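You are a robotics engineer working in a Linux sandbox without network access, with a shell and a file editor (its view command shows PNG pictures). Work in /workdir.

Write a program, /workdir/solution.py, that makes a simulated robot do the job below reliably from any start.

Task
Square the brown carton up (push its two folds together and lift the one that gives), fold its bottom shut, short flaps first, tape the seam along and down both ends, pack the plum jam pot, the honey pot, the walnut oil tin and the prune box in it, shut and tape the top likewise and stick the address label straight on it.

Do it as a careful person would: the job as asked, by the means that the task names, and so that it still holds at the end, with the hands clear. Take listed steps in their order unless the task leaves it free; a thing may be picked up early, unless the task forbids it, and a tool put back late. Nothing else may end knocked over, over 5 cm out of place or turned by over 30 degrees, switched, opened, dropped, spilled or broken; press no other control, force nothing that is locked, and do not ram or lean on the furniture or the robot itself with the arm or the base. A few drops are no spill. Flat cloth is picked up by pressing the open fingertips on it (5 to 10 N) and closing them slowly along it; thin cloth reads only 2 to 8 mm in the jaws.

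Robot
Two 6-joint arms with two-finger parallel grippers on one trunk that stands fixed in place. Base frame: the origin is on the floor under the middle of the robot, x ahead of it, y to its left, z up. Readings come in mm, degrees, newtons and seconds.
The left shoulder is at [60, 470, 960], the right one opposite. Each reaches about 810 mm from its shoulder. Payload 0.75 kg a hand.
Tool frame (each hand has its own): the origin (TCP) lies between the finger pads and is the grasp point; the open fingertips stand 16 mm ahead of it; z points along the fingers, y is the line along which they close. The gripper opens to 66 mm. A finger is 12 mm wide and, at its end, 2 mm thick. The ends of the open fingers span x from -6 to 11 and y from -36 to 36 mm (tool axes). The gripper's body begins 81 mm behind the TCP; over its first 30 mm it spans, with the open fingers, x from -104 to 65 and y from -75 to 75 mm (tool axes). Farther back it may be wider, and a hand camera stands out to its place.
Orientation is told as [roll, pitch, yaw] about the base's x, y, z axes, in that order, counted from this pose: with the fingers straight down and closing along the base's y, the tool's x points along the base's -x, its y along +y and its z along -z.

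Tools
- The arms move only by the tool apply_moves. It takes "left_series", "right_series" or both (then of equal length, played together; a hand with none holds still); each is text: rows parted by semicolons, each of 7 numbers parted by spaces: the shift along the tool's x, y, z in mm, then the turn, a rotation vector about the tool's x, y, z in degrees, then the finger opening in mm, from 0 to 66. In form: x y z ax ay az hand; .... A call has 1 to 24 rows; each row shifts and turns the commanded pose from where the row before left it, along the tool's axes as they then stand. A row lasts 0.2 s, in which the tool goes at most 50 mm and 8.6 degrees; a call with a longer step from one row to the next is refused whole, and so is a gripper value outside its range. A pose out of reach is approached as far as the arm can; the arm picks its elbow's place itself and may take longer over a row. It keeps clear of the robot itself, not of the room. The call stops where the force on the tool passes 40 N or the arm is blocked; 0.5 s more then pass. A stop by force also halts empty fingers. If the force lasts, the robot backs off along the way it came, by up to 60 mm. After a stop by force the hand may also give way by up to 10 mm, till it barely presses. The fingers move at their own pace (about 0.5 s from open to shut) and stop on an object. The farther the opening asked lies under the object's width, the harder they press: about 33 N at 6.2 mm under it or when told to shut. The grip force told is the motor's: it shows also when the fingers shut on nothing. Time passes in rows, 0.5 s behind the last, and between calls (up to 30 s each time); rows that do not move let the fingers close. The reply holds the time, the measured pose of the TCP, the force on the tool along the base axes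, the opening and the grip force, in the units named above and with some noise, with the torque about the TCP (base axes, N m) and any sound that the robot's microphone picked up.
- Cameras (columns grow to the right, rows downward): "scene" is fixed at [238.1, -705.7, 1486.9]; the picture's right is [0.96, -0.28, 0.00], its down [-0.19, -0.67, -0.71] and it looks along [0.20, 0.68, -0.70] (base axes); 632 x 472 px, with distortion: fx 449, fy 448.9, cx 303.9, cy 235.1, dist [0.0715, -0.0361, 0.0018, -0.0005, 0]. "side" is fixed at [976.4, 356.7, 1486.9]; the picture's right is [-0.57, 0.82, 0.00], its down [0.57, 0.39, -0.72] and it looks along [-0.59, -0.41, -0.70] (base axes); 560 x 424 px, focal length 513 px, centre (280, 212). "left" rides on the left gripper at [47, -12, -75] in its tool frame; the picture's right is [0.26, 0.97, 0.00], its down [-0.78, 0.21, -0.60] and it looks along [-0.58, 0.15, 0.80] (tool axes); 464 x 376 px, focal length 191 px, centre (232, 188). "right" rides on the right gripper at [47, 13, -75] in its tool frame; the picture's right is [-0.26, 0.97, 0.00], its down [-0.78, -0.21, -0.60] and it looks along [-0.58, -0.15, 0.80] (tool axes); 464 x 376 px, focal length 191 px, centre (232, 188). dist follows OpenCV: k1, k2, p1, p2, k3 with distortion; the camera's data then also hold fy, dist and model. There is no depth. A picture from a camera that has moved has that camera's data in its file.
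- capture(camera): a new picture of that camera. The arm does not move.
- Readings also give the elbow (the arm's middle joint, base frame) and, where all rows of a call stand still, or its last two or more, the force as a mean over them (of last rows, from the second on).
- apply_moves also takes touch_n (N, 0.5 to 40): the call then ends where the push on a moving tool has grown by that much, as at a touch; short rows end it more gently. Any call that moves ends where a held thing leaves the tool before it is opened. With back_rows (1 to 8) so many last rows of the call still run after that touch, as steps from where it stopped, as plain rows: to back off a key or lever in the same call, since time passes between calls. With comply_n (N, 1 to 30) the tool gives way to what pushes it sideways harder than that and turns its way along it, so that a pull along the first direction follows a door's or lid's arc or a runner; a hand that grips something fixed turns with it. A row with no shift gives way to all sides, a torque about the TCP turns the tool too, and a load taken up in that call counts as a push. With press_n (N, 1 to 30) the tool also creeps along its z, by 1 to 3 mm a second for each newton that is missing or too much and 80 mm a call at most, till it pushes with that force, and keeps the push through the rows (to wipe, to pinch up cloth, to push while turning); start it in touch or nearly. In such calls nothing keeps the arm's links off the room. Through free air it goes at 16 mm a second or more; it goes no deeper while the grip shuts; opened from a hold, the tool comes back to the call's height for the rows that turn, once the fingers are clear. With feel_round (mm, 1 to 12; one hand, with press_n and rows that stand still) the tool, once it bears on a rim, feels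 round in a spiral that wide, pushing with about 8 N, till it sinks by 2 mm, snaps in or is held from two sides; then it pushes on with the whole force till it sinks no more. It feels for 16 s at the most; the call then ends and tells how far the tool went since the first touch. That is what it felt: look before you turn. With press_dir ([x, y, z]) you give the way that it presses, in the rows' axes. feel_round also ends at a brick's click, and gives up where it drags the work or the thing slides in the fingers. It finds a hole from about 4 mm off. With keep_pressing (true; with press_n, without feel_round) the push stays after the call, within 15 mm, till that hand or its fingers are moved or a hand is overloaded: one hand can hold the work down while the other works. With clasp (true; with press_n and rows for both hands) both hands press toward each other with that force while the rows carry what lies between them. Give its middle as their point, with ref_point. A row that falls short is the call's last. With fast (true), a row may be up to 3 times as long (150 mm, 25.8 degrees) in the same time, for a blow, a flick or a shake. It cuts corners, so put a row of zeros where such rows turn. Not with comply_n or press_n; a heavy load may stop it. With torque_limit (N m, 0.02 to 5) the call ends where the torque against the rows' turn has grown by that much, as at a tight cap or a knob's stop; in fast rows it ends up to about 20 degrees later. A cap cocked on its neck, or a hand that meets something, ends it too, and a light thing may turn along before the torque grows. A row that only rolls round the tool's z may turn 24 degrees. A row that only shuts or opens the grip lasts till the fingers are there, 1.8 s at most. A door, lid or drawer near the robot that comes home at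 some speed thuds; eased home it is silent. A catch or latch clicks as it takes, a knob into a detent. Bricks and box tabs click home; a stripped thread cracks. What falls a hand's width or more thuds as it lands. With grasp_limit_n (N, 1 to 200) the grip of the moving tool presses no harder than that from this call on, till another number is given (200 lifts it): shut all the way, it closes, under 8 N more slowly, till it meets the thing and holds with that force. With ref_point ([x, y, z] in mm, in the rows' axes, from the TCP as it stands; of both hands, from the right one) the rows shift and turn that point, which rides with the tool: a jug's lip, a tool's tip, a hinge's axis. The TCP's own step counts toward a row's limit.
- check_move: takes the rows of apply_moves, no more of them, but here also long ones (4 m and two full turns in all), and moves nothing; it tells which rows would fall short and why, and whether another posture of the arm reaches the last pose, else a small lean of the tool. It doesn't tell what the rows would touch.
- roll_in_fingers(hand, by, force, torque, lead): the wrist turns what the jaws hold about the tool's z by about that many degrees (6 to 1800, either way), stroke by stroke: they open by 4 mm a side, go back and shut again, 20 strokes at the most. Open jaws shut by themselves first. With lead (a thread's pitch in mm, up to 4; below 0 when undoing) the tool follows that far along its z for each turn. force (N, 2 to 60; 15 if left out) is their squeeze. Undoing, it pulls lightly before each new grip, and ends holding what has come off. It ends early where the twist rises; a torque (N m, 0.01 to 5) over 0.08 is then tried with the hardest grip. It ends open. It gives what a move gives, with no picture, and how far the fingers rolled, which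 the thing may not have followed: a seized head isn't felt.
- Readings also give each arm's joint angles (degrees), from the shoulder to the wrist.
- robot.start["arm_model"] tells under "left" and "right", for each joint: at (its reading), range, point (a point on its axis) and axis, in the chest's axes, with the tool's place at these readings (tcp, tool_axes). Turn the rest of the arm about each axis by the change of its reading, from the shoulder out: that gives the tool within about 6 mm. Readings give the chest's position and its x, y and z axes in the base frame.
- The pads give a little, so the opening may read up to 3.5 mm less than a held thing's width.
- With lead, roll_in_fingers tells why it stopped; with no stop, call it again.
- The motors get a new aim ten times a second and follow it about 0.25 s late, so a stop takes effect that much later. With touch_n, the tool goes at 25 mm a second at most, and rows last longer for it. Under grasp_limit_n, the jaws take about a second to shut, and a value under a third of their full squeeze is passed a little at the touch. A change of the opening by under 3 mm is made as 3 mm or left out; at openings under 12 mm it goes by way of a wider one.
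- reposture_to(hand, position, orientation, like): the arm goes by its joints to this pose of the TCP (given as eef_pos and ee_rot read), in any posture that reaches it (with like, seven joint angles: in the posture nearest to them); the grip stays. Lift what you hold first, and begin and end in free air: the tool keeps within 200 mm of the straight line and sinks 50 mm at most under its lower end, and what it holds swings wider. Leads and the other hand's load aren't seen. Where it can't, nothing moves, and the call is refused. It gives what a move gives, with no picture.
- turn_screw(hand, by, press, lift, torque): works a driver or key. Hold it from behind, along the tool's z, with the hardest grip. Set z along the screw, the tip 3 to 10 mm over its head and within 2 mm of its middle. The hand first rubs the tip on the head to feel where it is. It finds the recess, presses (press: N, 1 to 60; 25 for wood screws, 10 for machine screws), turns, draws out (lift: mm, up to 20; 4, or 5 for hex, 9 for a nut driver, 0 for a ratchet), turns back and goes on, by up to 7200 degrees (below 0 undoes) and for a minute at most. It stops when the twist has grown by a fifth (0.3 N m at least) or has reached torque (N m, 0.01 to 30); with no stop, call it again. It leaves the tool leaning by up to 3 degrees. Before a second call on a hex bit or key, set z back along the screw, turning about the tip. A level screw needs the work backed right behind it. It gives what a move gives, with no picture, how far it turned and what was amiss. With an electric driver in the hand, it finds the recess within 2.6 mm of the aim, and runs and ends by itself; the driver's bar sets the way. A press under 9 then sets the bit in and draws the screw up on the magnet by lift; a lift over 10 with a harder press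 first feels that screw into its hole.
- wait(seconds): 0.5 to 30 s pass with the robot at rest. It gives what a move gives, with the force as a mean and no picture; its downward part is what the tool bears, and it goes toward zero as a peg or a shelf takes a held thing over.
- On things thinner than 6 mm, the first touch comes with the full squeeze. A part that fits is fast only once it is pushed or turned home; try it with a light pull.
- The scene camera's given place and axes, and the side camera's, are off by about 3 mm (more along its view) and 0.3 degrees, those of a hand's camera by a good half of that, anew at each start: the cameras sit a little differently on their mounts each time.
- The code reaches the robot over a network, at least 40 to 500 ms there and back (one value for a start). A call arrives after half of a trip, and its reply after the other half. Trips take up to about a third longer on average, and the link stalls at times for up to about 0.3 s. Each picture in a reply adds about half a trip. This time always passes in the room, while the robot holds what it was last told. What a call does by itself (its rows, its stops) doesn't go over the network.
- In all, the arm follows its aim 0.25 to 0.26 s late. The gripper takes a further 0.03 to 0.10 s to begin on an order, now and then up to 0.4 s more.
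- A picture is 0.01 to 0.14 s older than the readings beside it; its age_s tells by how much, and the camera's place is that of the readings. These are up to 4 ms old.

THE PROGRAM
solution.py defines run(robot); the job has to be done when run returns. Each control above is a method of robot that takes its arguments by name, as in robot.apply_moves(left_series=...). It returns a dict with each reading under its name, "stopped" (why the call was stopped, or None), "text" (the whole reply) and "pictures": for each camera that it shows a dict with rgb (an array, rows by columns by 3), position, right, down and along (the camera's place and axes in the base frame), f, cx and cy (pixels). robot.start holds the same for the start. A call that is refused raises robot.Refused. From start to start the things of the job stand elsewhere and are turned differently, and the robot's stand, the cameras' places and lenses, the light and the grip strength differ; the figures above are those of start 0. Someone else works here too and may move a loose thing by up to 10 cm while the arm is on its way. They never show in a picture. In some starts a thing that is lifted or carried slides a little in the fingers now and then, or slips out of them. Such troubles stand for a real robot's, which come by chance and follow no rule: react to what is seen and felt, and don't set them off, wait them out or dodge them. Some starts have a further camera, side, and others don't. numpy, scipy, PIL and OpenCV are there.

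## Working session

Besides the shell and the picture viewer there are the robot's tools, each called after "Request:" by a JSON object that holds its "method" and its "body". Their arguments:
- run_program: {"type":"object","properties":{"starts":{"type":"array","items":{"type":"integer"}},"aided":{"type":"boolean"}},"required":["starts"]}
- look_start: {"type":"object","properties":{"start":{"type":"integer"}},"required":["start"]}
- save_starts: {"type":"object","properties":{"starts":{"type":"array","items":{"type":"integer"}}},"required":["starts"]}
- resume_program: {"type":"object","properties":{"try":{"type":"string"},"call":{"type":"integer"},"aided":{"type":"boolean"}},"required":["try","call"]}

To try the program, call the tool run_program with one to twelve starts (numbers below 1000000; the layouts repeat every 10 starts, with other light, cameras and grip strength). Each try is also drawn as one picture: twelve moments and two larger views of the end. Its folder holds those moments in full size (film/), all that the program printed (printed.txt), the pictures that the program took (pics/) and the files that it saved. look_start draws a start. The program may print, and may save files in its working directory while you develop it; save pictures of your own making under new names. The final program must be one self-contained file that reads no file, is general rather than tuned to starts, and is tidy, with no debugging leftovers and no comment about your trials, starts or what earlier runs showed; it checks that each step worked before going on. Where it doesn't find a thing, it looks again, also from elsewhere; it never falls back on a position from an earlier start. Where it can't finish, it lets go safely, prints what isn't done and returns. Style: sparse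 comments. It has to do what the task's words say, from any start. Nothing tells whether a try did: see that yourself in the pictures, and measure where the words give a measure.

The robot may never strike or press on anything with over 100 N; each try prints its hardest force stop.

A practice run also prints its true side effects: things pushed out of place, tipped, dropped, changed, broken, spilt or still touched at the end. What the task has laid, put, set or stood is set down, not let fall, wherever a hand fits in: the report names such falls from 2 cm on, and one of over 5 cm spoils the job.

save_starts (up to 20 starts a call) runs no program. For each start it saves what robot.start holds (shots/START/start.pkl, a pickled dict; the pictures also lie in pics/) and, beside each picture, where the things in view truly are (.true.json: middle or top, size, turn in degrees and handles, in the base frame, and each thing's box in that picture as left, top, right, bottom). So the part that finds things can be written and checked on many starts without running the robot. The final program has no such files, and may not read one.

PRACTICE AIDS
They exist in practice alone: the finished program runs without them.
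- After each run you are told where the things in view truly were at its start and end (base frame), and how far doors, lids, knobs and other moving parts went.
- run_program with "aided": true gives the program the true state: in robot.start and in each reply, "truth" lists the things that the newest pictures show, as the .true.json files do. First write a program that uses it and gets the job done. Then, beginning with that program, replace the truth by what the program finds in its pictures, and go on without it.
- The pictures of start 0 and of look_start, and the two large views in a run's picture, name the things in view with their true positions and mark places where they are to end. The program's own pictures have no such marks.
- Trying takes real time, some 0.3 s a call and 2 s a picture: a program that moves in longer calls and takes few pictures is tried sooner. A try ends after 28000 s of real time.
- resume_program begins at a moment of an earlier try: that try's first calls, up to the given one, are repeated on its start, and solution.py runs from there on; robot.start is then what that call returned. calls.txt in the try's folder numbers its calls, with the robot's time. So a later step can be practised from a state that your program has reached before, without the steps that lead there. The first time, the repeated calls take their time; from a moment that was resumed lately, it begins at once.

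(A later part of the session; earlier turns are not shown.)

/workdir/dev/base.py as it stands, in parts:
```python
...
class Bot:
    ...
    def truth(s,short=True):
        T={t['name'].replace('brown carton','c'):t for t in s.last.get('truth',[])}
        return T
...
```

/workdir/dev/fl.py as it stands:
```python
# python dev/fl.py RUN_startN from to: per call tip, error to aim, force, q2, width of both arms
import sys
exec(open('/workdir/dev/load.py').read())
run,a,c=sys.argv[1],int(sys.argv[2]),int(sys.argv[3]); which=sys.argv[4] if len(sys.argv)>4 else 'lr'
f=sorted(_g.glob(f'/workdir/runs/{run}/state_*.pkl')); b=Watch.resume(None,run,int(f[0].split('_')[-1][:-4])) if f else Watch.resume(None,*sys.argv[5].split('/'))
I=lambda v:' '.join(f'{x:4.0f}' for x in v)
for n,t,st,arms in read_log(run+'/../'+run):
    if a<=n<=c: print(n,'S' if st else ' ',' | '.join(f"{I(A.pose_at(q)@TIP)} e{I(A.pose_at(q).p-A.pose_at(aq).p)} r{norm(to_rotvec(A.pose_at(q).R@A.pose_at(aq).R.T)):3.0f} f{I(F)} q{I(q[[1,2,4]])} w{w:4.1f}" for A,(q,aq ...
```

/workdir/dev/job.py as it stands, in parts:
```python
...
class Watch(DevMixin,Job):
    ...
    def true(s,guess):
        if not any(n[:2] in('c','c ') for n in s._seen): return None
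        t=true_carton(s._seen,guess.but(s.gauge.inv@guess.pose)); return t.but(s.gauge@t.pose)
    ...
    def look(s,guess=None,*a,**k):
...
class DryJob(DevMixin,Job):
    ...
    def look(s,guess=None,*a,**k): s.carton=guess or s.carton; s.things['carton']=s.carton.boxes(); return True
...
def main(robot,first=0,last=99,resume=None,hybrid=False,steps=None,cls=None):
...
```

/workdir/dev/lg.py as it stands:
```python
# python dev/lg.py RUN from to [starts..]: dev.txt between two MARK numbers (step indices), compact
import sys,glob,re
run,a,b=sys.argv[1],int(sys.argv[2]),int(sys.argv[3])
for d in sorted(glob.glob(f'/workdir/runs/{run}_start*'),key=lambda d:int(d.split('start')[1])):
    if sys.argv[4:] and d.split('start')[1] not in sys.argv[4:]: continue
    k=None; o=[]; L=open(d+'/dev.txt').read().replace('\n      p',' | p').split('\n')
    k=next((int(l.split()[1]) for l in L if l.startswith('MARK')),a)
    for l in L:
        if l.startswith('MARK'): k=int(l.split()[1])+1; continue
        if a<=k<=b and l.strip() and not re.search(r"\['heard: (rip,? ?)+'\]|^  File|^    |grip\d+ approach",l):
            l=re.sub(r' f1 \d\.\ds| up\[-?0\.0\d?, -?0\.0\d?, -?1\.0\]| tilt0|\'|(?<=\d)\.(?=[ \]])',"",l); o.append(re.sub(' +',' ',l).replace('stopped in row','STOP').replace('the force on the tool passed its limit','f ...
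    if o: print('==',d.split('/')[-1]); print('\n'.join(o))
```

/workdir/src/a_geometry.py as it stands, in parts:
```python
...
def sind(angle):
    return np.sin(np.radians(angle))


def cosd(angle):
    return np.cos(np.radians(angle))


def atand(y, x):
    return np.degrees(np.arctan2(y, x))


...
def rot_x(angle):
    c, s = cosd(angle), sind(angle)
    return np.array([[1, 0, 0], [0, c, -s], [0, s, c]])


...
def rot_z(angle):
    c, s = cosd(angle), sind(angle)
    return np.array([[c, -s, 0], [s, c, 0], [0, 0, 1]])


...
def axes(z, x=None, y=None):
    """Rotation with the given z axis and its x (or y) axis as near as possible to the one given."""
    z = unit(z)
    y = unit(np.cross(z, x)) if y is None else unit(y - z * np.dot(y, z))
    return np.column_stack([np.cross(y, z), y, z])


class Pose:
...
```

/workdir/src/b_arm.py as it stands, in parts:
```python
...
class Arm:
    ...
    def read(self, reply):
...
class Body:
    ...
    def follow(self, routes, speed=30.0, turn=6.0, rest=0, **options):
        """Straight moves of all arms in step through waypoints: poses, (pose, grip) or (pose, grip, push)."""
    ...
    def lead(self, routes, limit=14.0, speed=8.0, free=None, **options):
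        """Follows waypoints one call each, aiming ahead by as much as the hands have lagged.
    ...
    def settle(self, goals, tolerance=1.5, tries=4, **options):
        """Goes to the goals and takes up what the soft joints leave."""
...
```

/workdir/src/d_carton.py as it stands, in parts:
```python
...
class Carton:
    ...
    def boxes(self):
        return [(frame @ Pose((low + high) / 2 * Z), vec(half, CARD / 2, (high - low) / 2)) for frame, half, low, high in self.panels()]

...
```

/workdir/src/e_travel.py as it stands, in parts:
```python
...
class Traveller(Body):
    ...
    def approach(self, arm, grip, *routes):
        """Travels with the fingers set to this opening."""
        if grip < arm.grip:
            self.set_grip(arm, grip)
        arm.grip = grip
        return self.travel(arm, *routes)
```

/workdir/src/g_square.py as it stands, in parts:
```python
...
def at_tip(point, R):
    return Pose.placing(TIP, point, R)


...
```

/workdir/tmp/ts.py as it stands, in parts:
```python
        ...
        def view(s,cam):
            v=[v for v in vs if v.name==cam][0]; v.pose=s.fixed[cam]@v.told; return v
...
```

```bash
cd /workdir && cat solution.py; cat runs/080_start5/dev.txt | cut -c1-260 | head -80; ls runs/080_start5 | head -30
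```

```text
exec(open('/workdir/dev/load.py').read())
class W(Watch):
    fine=False
    def send(s,paths,**k):
        n=len(next(iter(paths.values())))
        if not s.fine or len(paths)<2: return super().send(paths,**k)
        for i in range(0,n,4):
            ok=super().send({a:p[i:i+4] for a,p in paths.items()},**k)
            s._seen={n:t for n,t in s.truth.items()}; t=s.true(s._last); s._last=t or s._last
            if t:
                o=[]
                for a in s.arms:
                    f=[t.pose.inv@(a.pose@(TIP+sg*Y*(a.width/2+1))) for sg in (1,-1)]; o.append(f"{f[0].round()} {f[1].round()} z{(t.pose.R.T@a.pose.R[:,2]).round(2).tolist()}")
                print(s.n,t.pose.p.round(),round(t.pose.yaw),t.pose.R[:,2].round(2).tolist(),'|',' | '.join(o))
            if not ok: return False
        return True
    def look(s,*a,**k):
        r=super().look(*a,**k); s.fine=True; s._last=s.carton; s.view('scene'); return r
def run(robot): main(robot,4,4,resume=('079_start5',393),cls=W)
L403 turn_over:23 q0.55 n102 f1 0.2s err[0.5, 0.1, 0.1] yaw-0.7 tilt0 sh1.4 {'rb': -6} worst9 
      p[369.5  44.3 866.4] az45.3 up[-0.0, -0.0, -1.0] sh88 fb=90 bt=5 bb=90 lb=90 rb=90
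405 [369.  44. 866.] 45 [-0.0, -0.0, -1.0] | [132.   1. -26.] [156.  -2.   7.] z[-0.81, 0.07, 0.59] | [-133.   -4.  -26.] [-158.   -2.    8.] z[0.8, -0.08, 0.6]
406 [369.  44. 866.] 45 [-0.0, -0.0, -1.0] | [122.   2. -13.] [147.  -0.  21.] z[-0.8, 0.07, 0.59] | [-122.   -4.  -16.] [-147.   -1.   17.] z[0.8, -0.08, 0.6]
407 [369.  44. 866.] 45 [-0.0, -0.0, -1.0] | [122.   3. -16.] [147.   0.  18.] z[-0.81, 0.07, 0.59] | [-120.   -4.  -17.] [-145.   -2.   16.] z[0.8, -0.08, 0.6]
408 [370.  44. 866.] 45 [-0.0, 0.0, -1.0] | [115.   3. -11.] [139.   1.  23.] z[-0.81, 0.07, 0.59] | [-115.   -2.  -15.] [-139.    1.   18.] z[0.8, -0.07, 0.59]
409 [371.  45. 871.] 47 [0.06, 0.03, -1.0] | [114.   4. -10.] [135.   1.  24.] z[-0.84, 0.04, 0.54] | [-114.   -2.  -15.] [-141.   -1.   16.] z[0.76, -0.07, 0.65]
410 [375.  39. 897.] 58 [0.02, 0.03, -1.0] | [114.   4. -10.] [136.   1.  23.] z[-0.83, 0.06, 0.56] | [-115.   -3.  -16.] [-140.   -1.   16.] z[0.78, -0.06, 0.63]
411 [396.  22. 911.] 69 [0.02, 0.02, -1.0] | [113.   4. -10.] [136.   1.  23.] z[-0.82, 0.06, 0.57] | [-115.   -2.  -15.] [-139.   -1.   17.] z[0.79, -0.05, 0.61]
412 [412.   0. 924.] 81 [0.01, 0.02, -1.0] | [112.   3. -11.] [136.   2.  22.] z[-0.82, 0.03, 0.57] | [-114.   -2.  -15.] [-139.   -2.   17.] z[0.79, -0.03, 0.61]
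413 [421. -16. 934.] 90 [0.09, 0.02, -1.0] | [112.   3. -11.] [134.   3.  24.] z[-0.84, -0.0, 0.54] | [-114.   -2.  -14.] [-137.   -3.   20.] z[0.83, -0.02, 0.56]
414 [419. -20. 932.] 92 [0.41, 0.03, -0.91] | [112.   3. -11.] [126.   4.  28.] z[-0.94, -0.03, 0.34] | [-114.   -2.  -14.] [-130.   -2.   23.] z[0.92, 0.01, 0.39]
415 [418. -19. 931.] 92 [0.7, 0.03, -0.72] | [112.   3. -10.] [118.   3.  31.] z[-0.99, -0.03, 0.14] | [-113.   -2.  -15.] [-121.   -2.   26.] z[0.98, 0.02, 0.19]
416 [417. -19. 930.] 91 [0.9, 0.01, -0.43] | [112.   3. -11.] [112.   3.  31.] z[-1.0, -0.03, -0.0] | [-114.   -1.  -14.] [-114.   -1.   28.] z[1.0, 0.01, 0.01]
417 [418. -19. 929.] 91 [0.99, 0.01, -0.1] | [112.   2. -10.] [112.   3.  31.] z[-1.0, -0.03, -0.0] | [-114.   -1.  -14.] [-114.   -1.   28.] z[1.0, 0.02, 0.0]
418 [418. -20. 927.] 90 [0.97, 0.0, 0.25] | [113.   2. -10.] [112.   2.  32.] z[-1.0, -0.03, -0.0] | [-113.   -2.  -14.] [-113.   -1.   27.] z[1.0, 0.01, 0.0]
419 [418. -18. 926.] 89 [0.83, -0.01, 0.56] | [114.   2. -11.] [112.   2.  31.] z[-1.0, -0.03, -0.04] | [-116.   -2.  -14.] [-113.   -1.   28.] z[1.0, 0.0, -0.07]
420 [420. -20. 927.] 90 [0.59, 0.01, 0.81] | [123.   3.  -9.] [112.   2.  30.] z[-0.96, -0.02, -0.27] | [-123.   -2.  -13.] [-113.   -1.   27.] z[0.97, 0.0, -0.25]
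421 [428. -19. 907.] 89 [0.26, 0.0, 0.97] | [131.  14.  10.] [112.  13.  47.] z[-0.89, -0.02, -0.46] | [-132.    8.   10.] [-114.    8.   47.] z[0.89, 0.02, -0.45]
422 [429. -17. 902.] 87 [0.01, -0.03, 1.0] | [135.  14.  12.] [112.  14.  46.] z[-0.83, -0.01, -0.56] | [-139.    7.   15.] [-114.    7.   47.] z[0.79, -0.01, -0.62]
423 [427.  -6. 865.] 77 [0.01, 0.01, 1.0] | [135.  14.  14.] [111.  13.  47.] z[-0.8, -0.01, -0.6] | [-138.    7.   14.] [-114.    7.   47.] z[0.81, -0.02, -0.59]
424 [419.   8. 834.] 66 [-0.0, 0.0, 1.0] | [135.  15.  14.] [112.  14.  46.] z[-0.8, -0.02, -0.59] | [-138.    7.   14.] [-114.    7.   46.] z[0.8, 0.01, -0.6]
425 [409.  19. 803.] 54 [-0.0, 0.01, 1.0] | [136.  15.  14.] [112.  13.  46.] z[-0.8, -0.03, -0.59] | [-138.    7.   13.] [-114.    8.   46.] z[0.81, 0.05, -0.58]
426 [410.  20. 792.] 54 [-0.0, 0.0, 1.0] | [136.  14.  13.] [112.  13.  46.] z[-0.81, -0.04, -0.58] | [-138.    7.   13.] [-114.    7.   46.] z[0.81, 0.03, -0.58]
427 [411.  21. 792.] 54 [0.0, 0.0, 1.0] | [136.  14.  12.] [112.  12.  47.] z[-0.82, -0.05, -0.57] | [-137.    7.   12.] [-113.    7.   46.] z[0.82, 0.02, -0.57]
  >> 428 stopped in row 4 (right hand): the force on the tool passed its limit  []
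428 [414.  22. 792.] 52 [-0.0, 0.0, 1.0] | [137.  15.  12.] [113.  13.  47.] z[-0.82, -0.09, -0.56] | [-137.    7.   10.] [-114.    7.   46.] z[0.84, 0.04, -0.54]
429 [417.  15. 792.] 53 [0.0, -0.0, 1.0] | [136.  12.  12.] [112.  12.  47.] z[-0.82, -0.07, -0.57] | [-139.   30.   -5.] [-115.   31.   29.] z[0.82, 0.04, -0.58]
430 [420.  14. 792.] 53 [0.0, 0.0, 1.0] | [138.  12.  10.] [113.  12.  47.] z[-0.82, -0.08, -0.57] | [-140.   37.  -11.] [-116.   39.   23.] z[0.82, 0.05, -0.57]
431 [422.  16. 798.] 54 [0.03, 0.04, 1.0] | [140.  12.  11.] [113.  13.  46.] z[-0.79, -0.07, -0.61] | [-154.   43.  -26.] [-131.   45.    9.] z[0.84, 0.05, -0.54]
432 [429.  22. 813.] 55 [0.11, 0.16, 0.98] | [144.  12.  16.] [113.  13.  46.] z[-0.69, -0.07, -0.72] | [-157.   48.  -64.] [-140.   49.  -26.] z[0.91, 0.04, -0.41]
433 [428.  39. 797.] 55 [0.04, -0.03, 1.0] | [137.  12.  13.] [112.  13.  47.] z[-0.81, -0.07, -0.59] | [-190.   29.   16.] [-165.   32.   49.] z[0.81, 0.01, -0.58]
434 [435.  49. 815.] 55 [-0.05, -0.18, 0.98] | [131.  12.  10.] [113.  13.  47.] z[-0.9, -0.07, -0.44] | [-197.   30.   68.] [-167.   33.   97.] z[0.69, -0.0, -0.72]
435 [436.  53. 819.] 55 [-0.07, -0.22, 0.97] | [129.  12.   9.] [112.  13.  47.] z[-0.91, -0.07, -0.4] | [-198.   30.   81.] [-167.   33.  108.] z[0.66, -0.0, -0.75]
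L439 turn_over:32 q0.25 n26 f2 2.6s err[-39.4, -24.8, -26.8] yaw-3.0 tilt13 sh1.5  worst76 BAD
      p[436.4  52.8 819.3] az54.6 up[-0.07, -0.22, 0.97] sh88 fb=90 bb=90 lt=-3 lb=90 rb=90
MARK 4 turning the carton over real126 cpu6 441
calls.txt
dev.txt
film
film.png
log.pkl
look0403.pkl
look0439.pkl
pics
printed.txt
solution.py
state_441.pkl
v0400.pkl
v0401.pkl
v0402.pkl
v0403.pkl
v0404.pkl
v0436.pkl
v0437.pkl
v0438.pkl
v0439.pkl
v0440.pkl
```

```bash
cd /workdir && python dev/fl.py 080_start5 405 430; grep -n "heard\|thud" runs/080_start5/calls.txt | tail; sed -n 415,425p runs/080_start5/calls.txt | cut -c1-200
```

```text
405    471  147  876 e  -1    3   -5 r  1 f -17    7    2 q  51   58   92 w39.8 |  265  -57  875 e  -3   -1   -5 r  1 f  -2   -4    4 q  11  132  -22 w39.8
406    465  139  862 e  -1    2   -7 r  0 f  -7    3    3 q  52   60   89 w39.8 |  273  -50  866 e  -4   -1   -3 r  1 f  -3   -6    3 q  14  130  -22 w39.8
407    465  139  865 e  -2    2   -6 r  1 f -15    6    2 q  52   60   90 w39.8 |  274  -48  867 e  -3    1   -2 r  1 f  -3   -6    5 q  14  130  -22 w39.8
408    461  133  860 e  -1    2  -12 r  1 f  23   -6   -6 q  52   61   89 w39.6 |  281  -46  865 e  -2   -1   -3 r  0 f  -8   -9    4 q  15  129  -22 w39.6
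409    459  134  872 e  -2    3   -4 r  1 f  26    3   -5 q  50   61   90 w38.6 |  283  -46  863 e  -0   -2   -5 r  1 f -13  -17    2 q  15  128  -22 w38.4
410    443  144  895 e  -0    3   -4 r  1 f  21    5   -5 q  37   81   77 w38.6 |  307  -68  892 e  -1   -4   -6 r  1 f  -5   -8   -8 q   9  130  -14 w38.6
411    442  138  908 e   7   11   -4 r  1 f  20    8   -4 q  30   90   67 w38.4 |  350  -96  907 e   1   -2   -3 r  1 f -12  -18    1 q   9  125  -26 w38.4
412    434  123  921 e   6    9   -3 r  1 f  16    9   -4 q  24   98   56 w38.4 |  390 -124  920 e   0   -1   -3 r  1 f -11  -17    0 q  13  116  -42 w38.6
413    424  107  930 e   2    4   -3 r  1 f  15    6   -4 q  19  107   46 w38.6 |  419 -141  929 e  -2    3   -2 r  1 f   7   -8   -0 q  18  110  -53 w38.9
414    422  100  928 e  -1    1   -2 r  1 f   3   11    4 q  22  115   50 w38.9 |  422 -141  924 e  -0   -1   -5 r  1 f   1  -11    4 q  20  118  -56 w38.9
415    423   96  926 e  -2    2   -4 r  1 f  -9   17    4 q  29  114   64 w39.3 |  424 -136  925 e   0   -1   -4 r  1 f  -8  -17    3 q  28  117  -70 w39.3
416    425   93  927 e  -1    2   -5 r  1 f  -6   15    3 q  36  108   74 w39.6 |  424 -133  927 e  -1   -0   -3 r  1 f  -7  -15    2 q  34  111  -80 w39.8
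417    427   93  928 e   1    3   -5 r  1 f  -6   16    1 q  36  108   74 w39.6 |  425 -132  930 e  -0   -0   -2 r  1 f  10  -10  -10 q  33  111  -80 w39.8
418    428   93  929 e   1    2   -6 r  1 f  -1   12   -8 q  36  108   74 w39.6 |  424 -133  930 e  -1   -1   -4 r  1 f   9  -10   -9 q  33  112  -80 w39.8
419    427   94  933 e   1    2   -4 r  1 f  -0   13   -8 q  35  106   73 w39.6 |  423 -133  930 e  -2    0   -5 r  1 f  -1  -12   -8 q  32  110  -79 w39.6
420    425   98  935 e   0    1   -4 r  1 f   0   11   -7 q  32  100   70 w39.1 |  425 -138  933 e   1    0   -4 r  1 f   1  -11   -8 q  30  105  -75 w39.3
421    425  103  937 e   1    2   -4 r  1 f   1   10   -8 q  26   99   61 w38.9 |  425 -142  937 e   2    0   -2 r  0 f  13   -8   -6 q  23  104  -66 w39.1
422    421  105  935 e  -5    0    1 r  1 f -12   16    1 q  21  100   52 w38.6 |  416 -144  929 e   3   -5   -4 r  1 f  13   -7   -5 q  15  111  -51 w38.6
423    442  117  895 e  -0    6   -8 r  1 f -11   18    1 q  32   90   62 w38.4 |  392 -127  897 e   9  -11   -4 r  2 f  10   -9   -5 q  14  122  -35 w38.4
424    458  126  864 e  -2    8   -6 r  1 f -10   18    2 q  42   79   71 w38.2 |  361 -104  864 e   9  -11   -5 r  2 f  -2  -15    4 q  15  129  -24 w38.4
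425    471  128  832 e  -6    3   -6 r  1 f -12   18    3 q  54   62   82 w38.6 |  328  -78  834 e   8   -7   -2 r  1 f  -4  -10    6 q  20  131  -25 w38.9
426    471  128  822 e  -3    1    2 r  1 f  14    9   11 q  55   62   81 w39.6 |  331  -78  822 e  11   -6    2 r  2 f  -6  -16   13 q  22  131  -28 w38.9
427    474  128  822 e  -3    1    9 r  2 f  -7   20   16 q  56   61   82 w40.2 |  331  -76  821 e  19   -8    9 r  4 f  -8  -22   19 q  23  131  -30 w39.8
428 S  479  130  822 e   2    3   26 r  2 f  10   -3   -1 q  56   61   82 w40.2 |  332  -73  820 e  23   -7   23 r  5 f  -2   -2   -1 q  24  131  -33 w40.2
429    482  122  821 e   4   -4   26 r  2 f -10   20   20 q  57   59   82 w40.7 |  317  -68  804 e   9   -2    8 r  2 f  -9  -18    8 q  26  131  -32 w38.9
430    485  122  821 e   7   -4   29 r  3 f -15   14   24 q  57   59   81 w42.1 |  313  -66  798 e   5    1    5 r  1 f  -4  -10    5 q  27  131  -34 w39.6
415 606.2 s apply_moves
416 607.8 s apply_moves
417 609.4 s apply_moves
418 611.0 s apply_moves
419 612.5 s apply_moves
420 614.2 s apply_moves
421 615.8 s apply_moves
422 617.5 s apply_moves
423 619.2 s apply_moves
424 620.8 s apply_moves
425 622.4 s apply_moves
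```

```bash
cd /workdir && python dev/lg.py 079 4 4 | cut -c1-220
```

```text
== 079_start0
L407 turn_over:23 q0.55 n163 err[-1.0, -0.6, 0.1] yaw-0.1 sh0.5 worst2 | p[381.3 45.9 866.4] az46.3 sh88 fb=90 bb=90 lb=90 rb=90
 >> 418 STOP 3 (right hand): force []
 >> 419 STOP 4 (right hand): force []
L424 turn_over:32 q0.39 n78 f2 3.3s err[34.7, 30.4, -24.4] yaw-3.3 tilt14 sh0.5 worst78 BAD | p[362.3 -2.4 816.9] az55.2 up[0.12, 0.21, 0.97] sh88 fb=90 bb=90 lb=90 rb=90
== 079_start1
L402 turn_over:23 q0.51 n172 err[-1.4, 1.4, -0.3] yaw-0.1 sh0.7 {lb: -6} worst8 | p[380.3 42.3 866.4] az46.6 sh87 fb=90 bb=90 lb=90 rb=90
 MOVED 414 walnut oil tin [534.0, 261.0, 770.0] [555.0, 304.0, 770.0] 0
L417 turn_over:32 q0.29 n65 f2 3.5s err[-37.0, 79.2, -26.1] yaw-41.8 tilt93 sh0.7 worst337 BAD | p[434 -51.2 818.6] az105.4 up[0.96, 0.27, 0.0] sh87 fb=90 bb=90 lb=90 rb=90
== 079_start3
L406 turn_over:23 q0.52 n139 err[-2.1, -0.2, 0.1] yaw-0.3 sh1.4 {rb: -7} worst11 BAD | p[379.7 38.4 866.4] az46.5 sh87 ft=4 fb=90 bb=90 lb=90 rb=90
L421 turn_over:32 q0.61 n108 err[-0.3, -0.6, 0.1] yaw0.0 sh-0.0 {bb: -4, rt: 6} worst7 | p[398.7 29.9 792.4] az48.3 sh87 fb=90 bb=90 lb=90 rb=90
== 079_start4
L402 turn_over:23 q0.55 n186 err[-2.1, 0.3, 0.1] yaw0.1 sh0.2 {fb: -9, rb: -6} worst12 BAD | p[378.3 42.4 866.4] az46.1 sh88 fb=90 bb=90 lb=90 rb=90
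 MOVED 414 walnut oil tin [539.0, 235.0, 770.0] [545.0, 248.0, 770.0] 0
L417 turn_over:32 q0.69 n150 err[-1.0, -0.8, 0.1] yaw0.1 sh0.2 {lt: 7} worst11 BAD | p[403.1 24.8 792.4] az48.0 sh88 fb=90 bb=90 lb=90 rb=90
== 079_start5
L403 turn_over:23 q0.56 n103 err[0.7, 0.1, 0.1] yaw-0.8 sh1.4 {bt: 4, rb: -7} worst9 BAD | p[369.5 44.3 866.4] az45.3 sh88 fb=90 bb=90 lb=90 rb=90
 >> 409 None [heard: thud]
 >> 413 STOP 4 (left hand): force a []
 MOVED 416 plum jam pot [418.0, 238.0, 771.0] [415.0, 246.0, 771.0] 0
L419 turn_over:32 q0.43 n66 f2 3.0s err[-64.4, -117.6, 0.1] yaw-1.0 sh0.0 {lt: -76, rt: 57} worst136 BAD | p[461.4 145.6 792.4] az53.0 sh88 fb=90 bb=90 lt=76 lb=90 rt=-57 rb=90
== 079_start6
L407 turn_over:23 q0.56 n181 err[0.2, -1.0, 0.1] yaw-0.3 sh0.3 {fb: -11, bb: -12, rb: -5} worst17 BAD | p[379 38.2 866.4] az46.5 sh88 ft=6 fb=90 bb=90 lb=90 rb=90
 >> 418 STOP 3 (right hand): force []
 >> 419 STOP 5 (right hand): force []
L424 turn_over:32 q0.56 n125 err[-0.7, 0.5, 0.1] yaw-0.1 sh-0.0 worst4 | p[404 51.8 792.4] az42.7 sh88 fb=90 bb=90 lb=90 rb=90
== 079_start7
L412 turn_over:23 q0.55 n161 err[-0.8, 0.4, 0.1] yaw0.1 sh0.4 {lb: -6} worst8 | p[378.8 42.6 866.4] az47.8 sh87 ft=4 fb=90 bb=90 lb=90 rb=90
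 >> 418 None [heard: thud]
 >> 422 STOP 3 (right hand): force []
 >> 423 STOP 4 (right hand): force []
L428 turn_over:32 q0.62 n116 f2 3.4s err[-0.7, -1.1, 0.1] yaw0.4 sh0.3 {bb: -6, lt: 55, rt: -74} worst93 BAD | p[333.7 -88.5 792.4] az55.5 sh87 fb=90 bb=90 lt=-54 lb=90 rt=86 rb=90
== 079_start9
L411 turn_over:23 q0.47 n147 err[0.3, 1.4, -0.3] yaw0.5 sh-0.1 {rb: -7} worst9 | p[374.9 38.7 866.4] az46.1 sh87 fb=90 bb=90 lb=90 rb=90
 >> 417 None [heard: thud]
 >> 418 STOP 15 (right hand): force []
 >> 419 STOP 2 (right hand): force []
 >> 421 STOP 3 (right hand): force []
 >> 422 STOP 4 (right hand): force []
 >> 423 STOP 10 (right hand): force []
 >> 424 STOP 5 (right hand): the held thing left the tool; the comma []
L429 turn_over:32 q0.60 n106 err[-1.0, -0.3, 0.1] yaw0.2 sh-0.9 {lt: 25, rt: 15} worst35 BAD | p[396 34.4 792.4] az55.9 sh87 fb=90 bb=90 lt=-29 lb=90 rt=-36 rb=90
```

```bash
cd /workdir && cat > solution.py <<'EOF'
exec(open('/workdir/dev/load.py').read())
class W(Watch):
    def rep(s,tag):
        s._seen={n:t for n,t in s.truth.items()}; t=s.true(s._last); s._last=t or s._last; o=[]
        for a in s.arms:
            f=[t.pose.inv@(a.pose@(TIP+sg*Y*(a.width/2+1))) for sg in (1,-1)]; o.append(f"{f[0].round()} {f[1].round()} f{a.force.round()}")
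        print(tag,s.n,t.pose.p.round(),round(t.pose.yaw),t.pose.R[:,2].round(2).tolist(),'|',' | '.join(o))
    def clasping(self, place, roll, tilt, twist=0.0, out=0.0, force=10.0):
        frame = place @ Pose(R=rot_x(180 - roll))
        height = -8 - 22 * np.sign(tilt) * (1 - cosd(tilt))
        return {arm: (at_tip(frame @ vec(sign * (113.5 + 22 * sind(abs(tilt)) + out), 0, height),
                             rot_z(twist) @ frame.R @ axes(vec(-sign * cosd(tilt), 0, sind(tilt)), y=-Z)),
                      40, -sign * force * frame.R[:, 0]) for arm, sign in zip(self.arms, (1, -1))}
    def turn_over(self):
        together = lambda steps: {arm: [step[arm] for step in steps] for arm in self.arms}
        aloft, goal = Pose((420, -20, 928), rot_z(90)), STATIONS[TOP] + (HEIGHT / 2 + 2) * Z
        here = lambda: self.top - HEIGHT / 2 * Z
        rolling = lambda F:[self.clasping(aloft, 180 * k, 36 * (max(0, 1 - 3 * k) - max(0, 3 * k - 2)),force=F) for k in np.linspace(0, 1, 13)]
        way = lambda: [self.clasping(here() @ Pose(25 * Z, rot_z(10)), 0, 36, 6), *rolling(10), self.clasping(goal + 30 * Z, 180, -36, 6)]
        for arm in (self.right, self.left):
            self.approach(arm, 40, [step[arm][0] for step in (self.clasping(here() + 45 * Z, 0, 36, 6, 24), *way())])
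        self.look(); self._last=self.carton; self.view('scene')
        self.lead(together([self.clasping(here() + 15 * Z, 0, 36, 6, 16, 0)]), speed=15)
        self.settle({arm: pose for arm, (pose, *_) in self.clasping(here(), 0, 36, 6, 8).items()}, tolerance=2.5)
        self.lead(together([self.clasping(here(), 0, 36, 6, 0, force) for force in (2, 15)]))
        go=lambda steps,speed=14,**k:self.follow({arm: [(pose + arm.lag, *rest) for pose, *rest in route] for arm, route in together(steps).items()}, speed=speed,**k)
        self.rep('clasped')
        go([self.clasping(here() @ Pose(25 * Z, rot_z(10)), 0, 36, 6,force=15),rolling(15)[0]]); self.rep('aloft')
        for F in (20,16,13,10):
            R=rolling(F)
            for a,b in ((0,5),(5,9),(9,13)): go(R[a:b]); self.rep(f'F{F} fwd{b}')
            for a,b in ((0,5),(5,9),(9,13)): go(R[::-1][a:b]); self.rep(f'F{F} back{b}')
def run(robot): main(robot,4,4,resume=('079_start5',393),cls=W)
EOF
echo ok
```

```text
ok
```

Request:
{"method": "resume_program", "body": {"try": "079_start5", "call": 393, "aided": true}}

```text
start 5: the program ran to its end; ended at 680 s after 40 calls; force stops 0; side effects: none; picture: runs/081_start5/film.png
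truly, at the start (base frame, mm): brown carton middle [432.0, 32.0, 742.0], turned -95.0 degrees; plum jam pot middle [418.0, 238.0, 771.0], turned 26.0 degrees; brown carton inside top [387.0, 36.0, 818.0], turned -95.0 degrees; honey pot middle [361.0, 328.0, 771.0], turned -90.0 degrees; walnut oil tin middle [554.0, 285.0, 770.0], turned -103.0 degrees; prune box middle [463.0, 385.0, 760.0], turned 128.0 degrees; address label middle [432.0, -349.0, 815.0], turned -84.0 degrees; brown carton back bottom flap middle [330.0, -109.0, 751.0], turned to 0.0 degrees (shut 90.0, open 0.0); brown carton back wall middle [418.0, -117.0, 751.0], turned to 178.0 degrees (shut 90.0, open 0.0); brown carton front bottom flap middle [343.0, 40.0, 742.0], turned to 0.0 degrees (shut 90.0, open 0.0); brown carton right bottom flap middle [330.0, -145.0, 744.0], turned to -0.0 degrees (shut 90.0, open 0.0); brown carton left bottom flap middle [350.0, 75.0, 748.0], turned to 0.0 degrees (shut 90.0, open 0.0); brown carton right wall middle [415.0, -152.0, 744.0], turned to 2.0 degrees (shut 90.0, open 0.0); brown carton left wall middle [435.0, 67.0, 748.0], turned to 2.0 degrees (shut 90.0, open 0.0); brown carton back top flap middle [507.0, -125.0, 751.0], turned to 0.0 degrees (shut 90.0, open 0.0); brown carton front top flap middle [520.0, 24.0, 742.0], turned to 0.0 degrees (shut 90.0, open 0.0)
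truly, at the end (base frame, mm): brown carton middle [347.0, 90.0, 865.0], turned -146.0 degrees; plum jam pot middle [418.0, 238.0, 771.0], turned 26.0 degrees; brown carton inside top [390.0, 27.0, 910.0], turned -146.0 degrees; honey pot middle [361.0, 328.0, 771.0], turned -90.0 degrees; walnut oil tin middle [554.0, 285.0, 770.0], turned -103.0 degrees; prune box middle [463.0, 385.0, 760.0], turned 128.0 degrees; address label middle [432.0, -349.0, 815.0], turned -84.0 degrees; brown carton left bottom flap middle [449.0, 67.0, 913.0], turned to 89.7 degrees (shut 90.0, open 0.0); brown carton left wall middle [481.0, 87.0, 866.0], turned to 88.2 degrees (shut 90.0, open 0.0); brown carton front bottom flap middle [368.0, 59.0, 916.0], turned to 90.0 degrees (shut 90.0, open 0.0); brown carton back wall middle [429.0, -40.0, 866.0], turned to 91.8 degrees (shut 90.0, open 0.0); brown carton back bottom flap middle [407.0, -8.0, 917.0], turned to 89.7 degrees (shut 90.0, open 0.0); brown carton right bottom flap middle [327.0, -16.0, 913.0], turned to 89.7 degrees (shut 90.0, open 0.0); brown carton right wall middle [295.0, -37.0, 866.0], turned to 88.2 degrees (shut 90.0, open 0.0); brown carton left top flap middle [482.0, 87.0, 781.0], turned to -1.3 degrees (shut 90.0, open 0.0); brown carton back top flap middle [426.0, -36.0, 778.0], turned to 7.4 degrees (shut 90.0, open 0.0)
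truly, parts that move: brown carton back bottom flap turns from 90 (shut) to 0 (open) degrees: 0 at the start, 0 to 90.3 on the way, 89.7 at the end; brown carton back wall turns from 90 (shut) to 0 (open) degrees: 178 at the start, 91.8 to 178 on the way, 91.8 at the end; brown carton front bottom flap turns from 90 (shut) to 0 (open) degrees: 0 at the start, 0 to 90.3 on the way, 90 at the end; brown carton right bottom flap turns from 90 (shut) to 0 (open) degrees: -0 at the start, -0 to 90 on the way, 89.7 at the end; brown carton left bottom flap turns from 90 (shut) to 0 (open) degrees: 0 at the start, 0 to 90 on the way, 89.7 at the end; brown carton right wall turns from 90 (shut) to 0 (open) degrees: 2 at the start, 2 to 88.2 on the way, 88.2 at the end; brown carton left wall turns from 90 (shut) to 0 (open) degrees: 2 at the start, 2 to 88.2 on the way, 88.2 at the end; brown carton back top flap turns from 90 (shut) to 0 (open) degrees: 0 at the start, 0 to 19.2 on the way, 7.4 at the end
all done
```

```bash
cd /workdir && cat runs/081_start5/dev.txt | cut -c1-220
```

```text
L403 ? q0.56 n115 f1 0.3s err[-0.0, -0.3, 0.1] yaw-0.5 tilt0 sh1.0 {'rb': -7} worst10 BAD
      p[369.5  44.3 866.4] az45.3 up[-0.0, -0.0, -1.0] sh88 fb=90 bb=90 lb=90 rb=90
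clasped 408 [370.  45. 868.] 46 [0.01, 0.01, -1.0] | [113.   4. -27.] [136.   2.   5.] f[22. 10. -7.] | [-115.   -2.  -28.] [-139.   -0.    4.] f[-16. -21.   3.]
aloft 409 [368.  46. 866.] 50 [0.0, 0.0, -1.0] | [ 94.  15. -86.] [112.  -2. -53.] f[14. -6. -3.] | [-103.   95.  -83.] [-121.  111.  -50.] f[-8. -4.  1.]
F20 fwd5 410 [384.  32. 864.] 45 [-0.02, 0.02, -1.0] | [ 74. -33. -79.] [100.  -9. -61.] f[-9.  6. 16.] | [-121.   58.  -66.] [-93.  81. -44.] f[-7. -5.  4.]
F20 fwd9 411 [391.  20. 864.] 42 [0.01, -0.02, -1.0] | [ 61. -46. -73.] [ 89. -22. -89.] f[-10.   6.  32.] | [-117.   58.  -36.] [-86.  79. -55.] f[-6. -9.  8.]
F20 fwd13 412 [418.  41. 866.] 34 [0.0, -0.01, -1.0] | [ 46. -57. -51.] [ 34. -37. -84.] f[ 7. -5.  6.] | [-129.   98.  -34.] [-117.   77.  -68.] f[11.  5. -5.]
F20 back5 413 [428.  29. 867.] 37 [0.04, -0.05, -1.0] | [ 53. -63. -61.] [ 81. -44. -80.] f[12.  0. 18.] | [-143.   57.  -37.] [-111.   76.  -57.] f[ 3. -3.  9.]
F20 back9 414 [416.  34. 865.] 39 [0.01, -0.01, -1.0] | [ 61. -56. -87.] [ 92. -35. -69.] f[12.  1.  6.] | [-136.   60.  -78.] [-105.   78.  -58.] f[ 2. -2.  5.]
F20 back13 415 [381.  28. 866.] 47 [0.0, -0.0, -1.0] | [ 84. -10. -85.] [101. -27. -52.] f[-10.   4.   1.] | [-96.  67. -84.] [-113.   84.  -50.] f[-8. -5.  1.]
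F16 fwd5 416 [403.  26. 871.] 41 [-0.06, -0.05, -1.0] | [ 66. -57. -79.] [ 96. -35. -63.] f[-10.   9.  17.] | [-129.   61.  -47.] [-99.  81. -28.] f[-7. -3.  5.]
F16 fwd9 417 [401.  16. 863.] 38 [0.01, -0.01, -1.0] | [ 60. -65. -61.] [ 89. -42. -80.] f[-12.   5.  24.] | [-119.   59.  -36.] [-86.  78. -55.] f[-4. -4.  4.]
F16 fwd13 418 [418.  38. 865.] 29 [0.01, -0.02, -1.0] | [ 53. -68. -51.] [ 42. -47. -84.] f[ 7. -6.  5.] | [-116.  118.  -32.] [-106.   96.  -66.] f[11.  5. -4.]
F16 back5 419 [416.  31. 864.] 30 [0.01, -0.02, -1.0] | [ 59. -67. -59.] [ 90. -52. -79.] f[ 9.  0. 16.] | [-128.   81.  -33.] [-94.  96. -52.] f[2. 1. 4.]
F16 back9 420 [396.  25. 865.] 32 [0.01, -0.02, -1.0] | [ 71. -62. -81.] [104. -45. -62.] f[3. 0. 5.] | [-109.   81.  -63.] [-77.  96. -41.] f[-0.  0. -7.]
F16 back13 421 [377.  32. 866.] 38 [0.0, -0.0, -1.0] | [ 97. -21. -86.] [111. -41. -53.] f[-8.  4.  3.] | [-82.  98. -81.] [-96. 118. -47.] f[-9. -5. -1.]
F13 fwd5 422 [393.  18. 866.] 37 [-0.02, -0.02, -1.0] | [ 79. -63. -74.] [109. -43. -56.] f[-9.  6. 14.] | [-110.   73.  -60.] [-79.  92. -38.] f[-7. -3.  5.]
F13 fwd9 423 [403.  18. 862.] 36 [-0.0, 0.0, -1.0] | [ 70. -70. -58.] [100. -50. -78.] f[-12.   7.  21.] | [-114.   72.  -53.] [-82.  90. -72.] f[-10.  -7.  21.]
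F13 fwd13 424 [427.  30. 865.] 36 [0.01, -0.02, -1.0] | [ 65. -73. -51.] [ 52. -53. -84.] f[ 7. -6.  8.] | [-131.   99.  -30.] [-118.   79.  -64.] f[10.  6. -5.]
F13 back5 425 [429.  29. 865.] 37 [0.02, -0.03, -1.0] | [ 68. -72. -57.] [ 98. -54. -77.] f[12. -1. 16.] | [-144.   64.  -32.] [-112.   83.  -51.] f[2. 0. 3.]
F13 back9 426 [408.  21. 865.] 38 [0.01, -0.01, -1.0] | [ 76. -66. -77.] [106. -46. -58.] f[3. 1. 4.] | [-122.   65.  -62.] [-93.  84. -40.] f[ 0.  0. -7.]
F13 back13 427 [394.  32. 866.] 43 [0.0, -0.0, -1.0] | [ 95. -26. -86.] [110. -45. -53.] f[-8.  5.  4.] | [-103.   87.  -80.] [-120.  106.  -47.] f[-9. -5.  1.]
F10 fwd5 428 [401.  19. 866.] 37 [-0.02, -0.02, -1.0] | [ 78. -67. -74.] [109. -48. -56.] f[-10.   4.  12.] | [-114.   78.  -58.] [-83.  97. -36.] f[-9. -2.  4.]
F10 fwd9 429 [405.  16. 864.] 36 [0.01, -0.02, -1.0] | [ 74. -72. -57.] [104. -52. -76.] f[-9.  4. 19.] | [-115.   76.  -33.] [-82.  94. -52.] f[-4. -2.  4.]
F10 fwd13 430 [410.  38. 865.] 26 [0.01, -0.02, -1.0] | [ 70. -73. -52.] [ 62. -51. -84.] f[ 5. -5.  7.] | [-97. 145. -28.] [-87. 122. -62.] f[10.  5. -5.]
F10 back5 431 [409.  31. 864.] 28 [0.01, -0.02, -1.0] | [ 73. -72. -57.] [105. -59. -77.] f[10. -1. 15.] | [-112.  105.  -31.] [-78. 118. -51.] f[2. 1. 4.]
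F10 back9 432 [390.  25. 865.] 30 [0.01, -0.01, -1.0] | [ 82. -68. -72.] [115. -53. -52.] f[ 9. -2. -1.] | [-95. 103. -62.] [-62. 118. -40.] f[ 2.  0. -9.]
F10 back13 433 [381.  27. 866.] 34 [0.0, -0.0, -1.0] | [109. -43. -77.] [122. -65. -44.] f[-10.   6.   1.] | [-73. 114. -79.] [-87. 135. -45.] f[-9. -4.  2.]
MARK 4 turning the carton over real204 cpu2 433
```

```bash
cd /workdir
cat > solution.py <<'EOF'
exec(open('/workdir/dev/load.py').read())
class W(Watch):
    def rep(s,tag):
        s._seen={n:t for n,t in s.truth.items()}; t=s.true(s.carton); s.carton=t or s.carton; o=[]
        for a in s.arms:
            f=[t.pose.inv@(a.pose@(TIP+sg*Y*(a.width/2+1))) for sg in (1,-1)]; f=min(f,key=lambda p:abs(p[0])); z=t.pose.R.T@a.pose.R[:,2]
            o.append(f"{f.round()} tilt{atand(z[2],abs(z[0])):.0f} tw{atand(z[1],abs(z[0])):.0f}")
        print(tag,s.n,t.pose.p.round(),round(t.pose.yaw),'|',' | '.join(o))
    def cl(self, place, tilt, flip, twist=0.0, out=0.0, force=10.0):
        frame = place @ Pose(R=rot_x(180))
        height = 5 - 22 * np.sign(tilt) * (1 - cosd(tilt))
        return {arm: (at_tip(frame @ vec(sign * (113.5 + 22 * sind(abs(tilt)) + out), 0, height),
                             rot_z(twist) @ frame.R @ axes(vec(-sign * cosd(tilt), 0, sind(tilt)), y=-flip*Z)),
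                      40, -sign * force * frame.R[:, 0]) for arm, sign in zip(self.arms, (1, -1))}
    def turn_over(self):
        together = lambda steps: {arm: [step[arm] for step in steps] for arm in self.arms}
        go=lambda steps,speed=14,**k:self.follow({arm: [(pose + arm.lag, *rest) for pose, *rest in route] for arm, route in together(steps).items()}, speed=speed,**k)
        here = lambda: Pose((*self.carton.pose.p[:2],866.4),rot_z(self.carton.pose.yaw))
        aloft=Pose((420,-30,866.4),rot_z(85))
        for arm in (self.right, self.left):
            self.approach(arm, 40, [step[arm][0] for step in (self.cl(here() + 45 * Z, 26,1, 0, 24), self.cl(here(),26,1), self.cl(aloft,26,1), self.cl(aloft,5,1))])
        self.look(); self.view('scene')
        def test(tilt,flip,F,tw=0,to=None):
            H=here()
            go([self.cl(H+10*Z,tilt,flip,tw,14,0)])
            self.settle({arm: pose for arm, (pose, *_) in self.cl(H, tilt,flip,tw, 8).items()}, tolerance=2.5,tries=2)
            self.lead(together([self.cl(H,tilt,flip,tw, 0, force) for force in (2, F)]))
            self.rep(f'T{tilt} f{flip} F{F} tw{tw} on ')
            go([self.cl(H+20*Z,tilt,flip,tw,0,F)],rest=5); self.rep('                 up ')
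            if to: go([self.cl(to+20*Z,tilt,flip,tw,0,F)]); H=to; self.rep('   moved')
            go([self.cl(H,tilt,flip,tw,0,F),self.cl(H,tilt,flip,tw,0,0),self.cl(H,tilt,flip,tw,16,0)],speed=6); self.rep('                 off')
        test(26,1,10,0,aloft)
        for flip in (1,-1):
            if flip<0:
                go([self.cl(here()+60*Z,30,1,0,40,0)])
                self.things['carton']=self.carton.boxes()
                for arm in self.arms: self.approach(arm, 40, [step[arm][0] for step in (self.cl(here() + 45 * Z, 26,flip, 0, 24), self.cl(here(),36,flip), self.cl(here(),12,flip))])
            for tilt,F,tw in ((14,8,0),(14,16,0),(22,8,0),(22,16,0),(29,8,0),(29,16,0),(36,8,0),(36,16,0),(29,10,7),(29,10,-7)): test(tilt,flip,F,tw)
def run(robot): main(robot,4,4,resume=('079_start5',393),cls=W)
EOF
echo ok
```

```text
ok
```

Request:
{"method": "resume_program", "body": {"try": "079_start5", "call": 393, "aided": true}}

```text
start 5: the program ran to its end; ended at 863 s after 165 calls; force stops 0; side effects: none; picture: runs/082_start5/film.png
truly, at the start (base frame, mm): brown carton middle [432.0, 32.0, 742.0], turned -95.0 degrees; plum jam pot middle [418.0, 238.0, 771.0], turned 26.0 degrees; brown carton inside top [387.0, 36.0, 818.0], turned -95.0 degrees; honey pot middle [361.0, 328.0, 771.0], turned -90.0 degrees; walnut oil tin middle [554.0, 285.0, 770.0], turned -103.0 degrees; prune box middle [463.0, 385.0, 760.0], turned 128.0 degrees; address label middle [432.0, -349.0, 815.0], turned -84.0 degrees; brown carton back bottom flap middle [330.0, -109.0, 751.0], turned to 0.0 degrees (shut 90.0, open 0.0); brown carton back wall middle [418.0, -117.0, 751.0], turned to 178.0 degrees (shut 90.0, open 0.0); brown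 carton front bottom flap middle [343.0, 40.0, 742.0], turned to 0.0 degrees (shut 90.0, open 0.0); brown carton right bottom flap middle [330.0, -145.0, 744.0], turned to -0.0 degrees (shut 90.0, open 0.0); brown carton left bottom flap middle [350.0, 75.0, 748.0], turned to 0.0 degrees (shut 90.0, open 0.0); brown carton right wall middle [415.0, -152.0, 744.0], turned to 2.0 degrees (shut 90.0, open 0.0); brown carton left wall middle [435.0, 67.0, 748.0], turned to 2.0 degrees (shut 90.0, open 0.0); brown carton back top flap middle [507.0, -125.0, 751.0], turned to 0.0 degrees (shut 90.0, open 0.0); brown carton front top flap middle [520.0, 24.0, 742.0], turned to 0.0 degrees (shut 90.0, open 0.0)
truly, at the end (base frame, mm): brown carton middle [364.0, -41.0, 866.0], turned -70.0 degrees; plum jam pot middle [418.0, 238.0, 771.0], turned 26.0 degrees; brown carton inside top [436.0, -15.0, 911.0], turned -70.0 degrees; honey pot middle [361.0, 328.0, 771.0], turned -90.0 degrees; walnut oil tin middle [554.0, 285.0, 770.0], turned -103.0 degrees; prune box middle [463.0, 385.0, 760.0], turned 128.0 degrees; address label middle [432.0, -349.0, 815.0], turned -84.0 degrees; brown carton right wall middle [475.0, -122.0, 866.0], turned to 88.1 degrees (shut 90.0, open 0.0); brown carton left wall middle [398.0, 88.0, 866.0], turned to 88.1 degrees (shut 90.0, open 0.0); brown carton left bottom flap middle [410.0, 52.0, 913.0], turned to 89.7 degrees (shut 90.0, open 0.0); brown carton right bottom flap middle [463.0, -86.0, 913.0], turned to 89.7 degrees (shut 90.0, open 0.0); brown carton right top flap middle [475.0, -122.0, 782.0], turned to 0.4 degrees (shut 90.0, open 0.0); brown carton left top flap middle [398.0, 89.0, 782.0], turned to -0.6 degrees (shut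 90.0, open 0.0); brown carton front bottom flap middle [400.0, -28.0, 917.0], turned to 89.7 degrees (shut 90.0, open 0.0); brown carton back bottom flap middle [474.0, -6.0, 918.0], turned to 89.3 degrees (shut 90.0, open 0.0); brown carton back wall middle [509.0, 8.0, 866.0], turned to 91.9 degrees (shut 90.0, open 0.0)
truly, parts that move: brown carton back bottom flap turns from 90 (shut) to 0 (open) degrees: 0 at the start, 0 to 90.3 on the way, 89.3 at the end; brown carton back wall turns from 90 (shut) to 0 (open) degrees: 178 at the start, 91.8 to 178 on the way, 91.9 at the end; brown carton front bottom flap turns from 90 (shut) to 0 (open) degrees: 0 at the start, 0 to 90.3 on the way, 89.7 at the end; brown carton right bottom flap turns from 90 (shut) to 0 (open) degrees: -0 at the start, -0 to 90 on the way, 89.7 at the end; brown carton left bottom flap turns from 90 (shut) to 0 (open) degrees: 0 at the start, 0 to 90 on the way, 89.7 at the end; brown carton right wall turns from 90 (shut) to 0 (open) degrees: 2 at the start, 2 to 88.2 on the way, 88.1 at the end; brown carton left wall turns from 90 (shut) to 0 (open) degrees: 2 at the start, 2 to 88.2 on the way, 88.1 at the end; brown carton back top flap turns from 90 (shut) to 0 (open) degrees: 0 at the start, 0 to 2.1 on the way, 1.1 at the end
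all done
```

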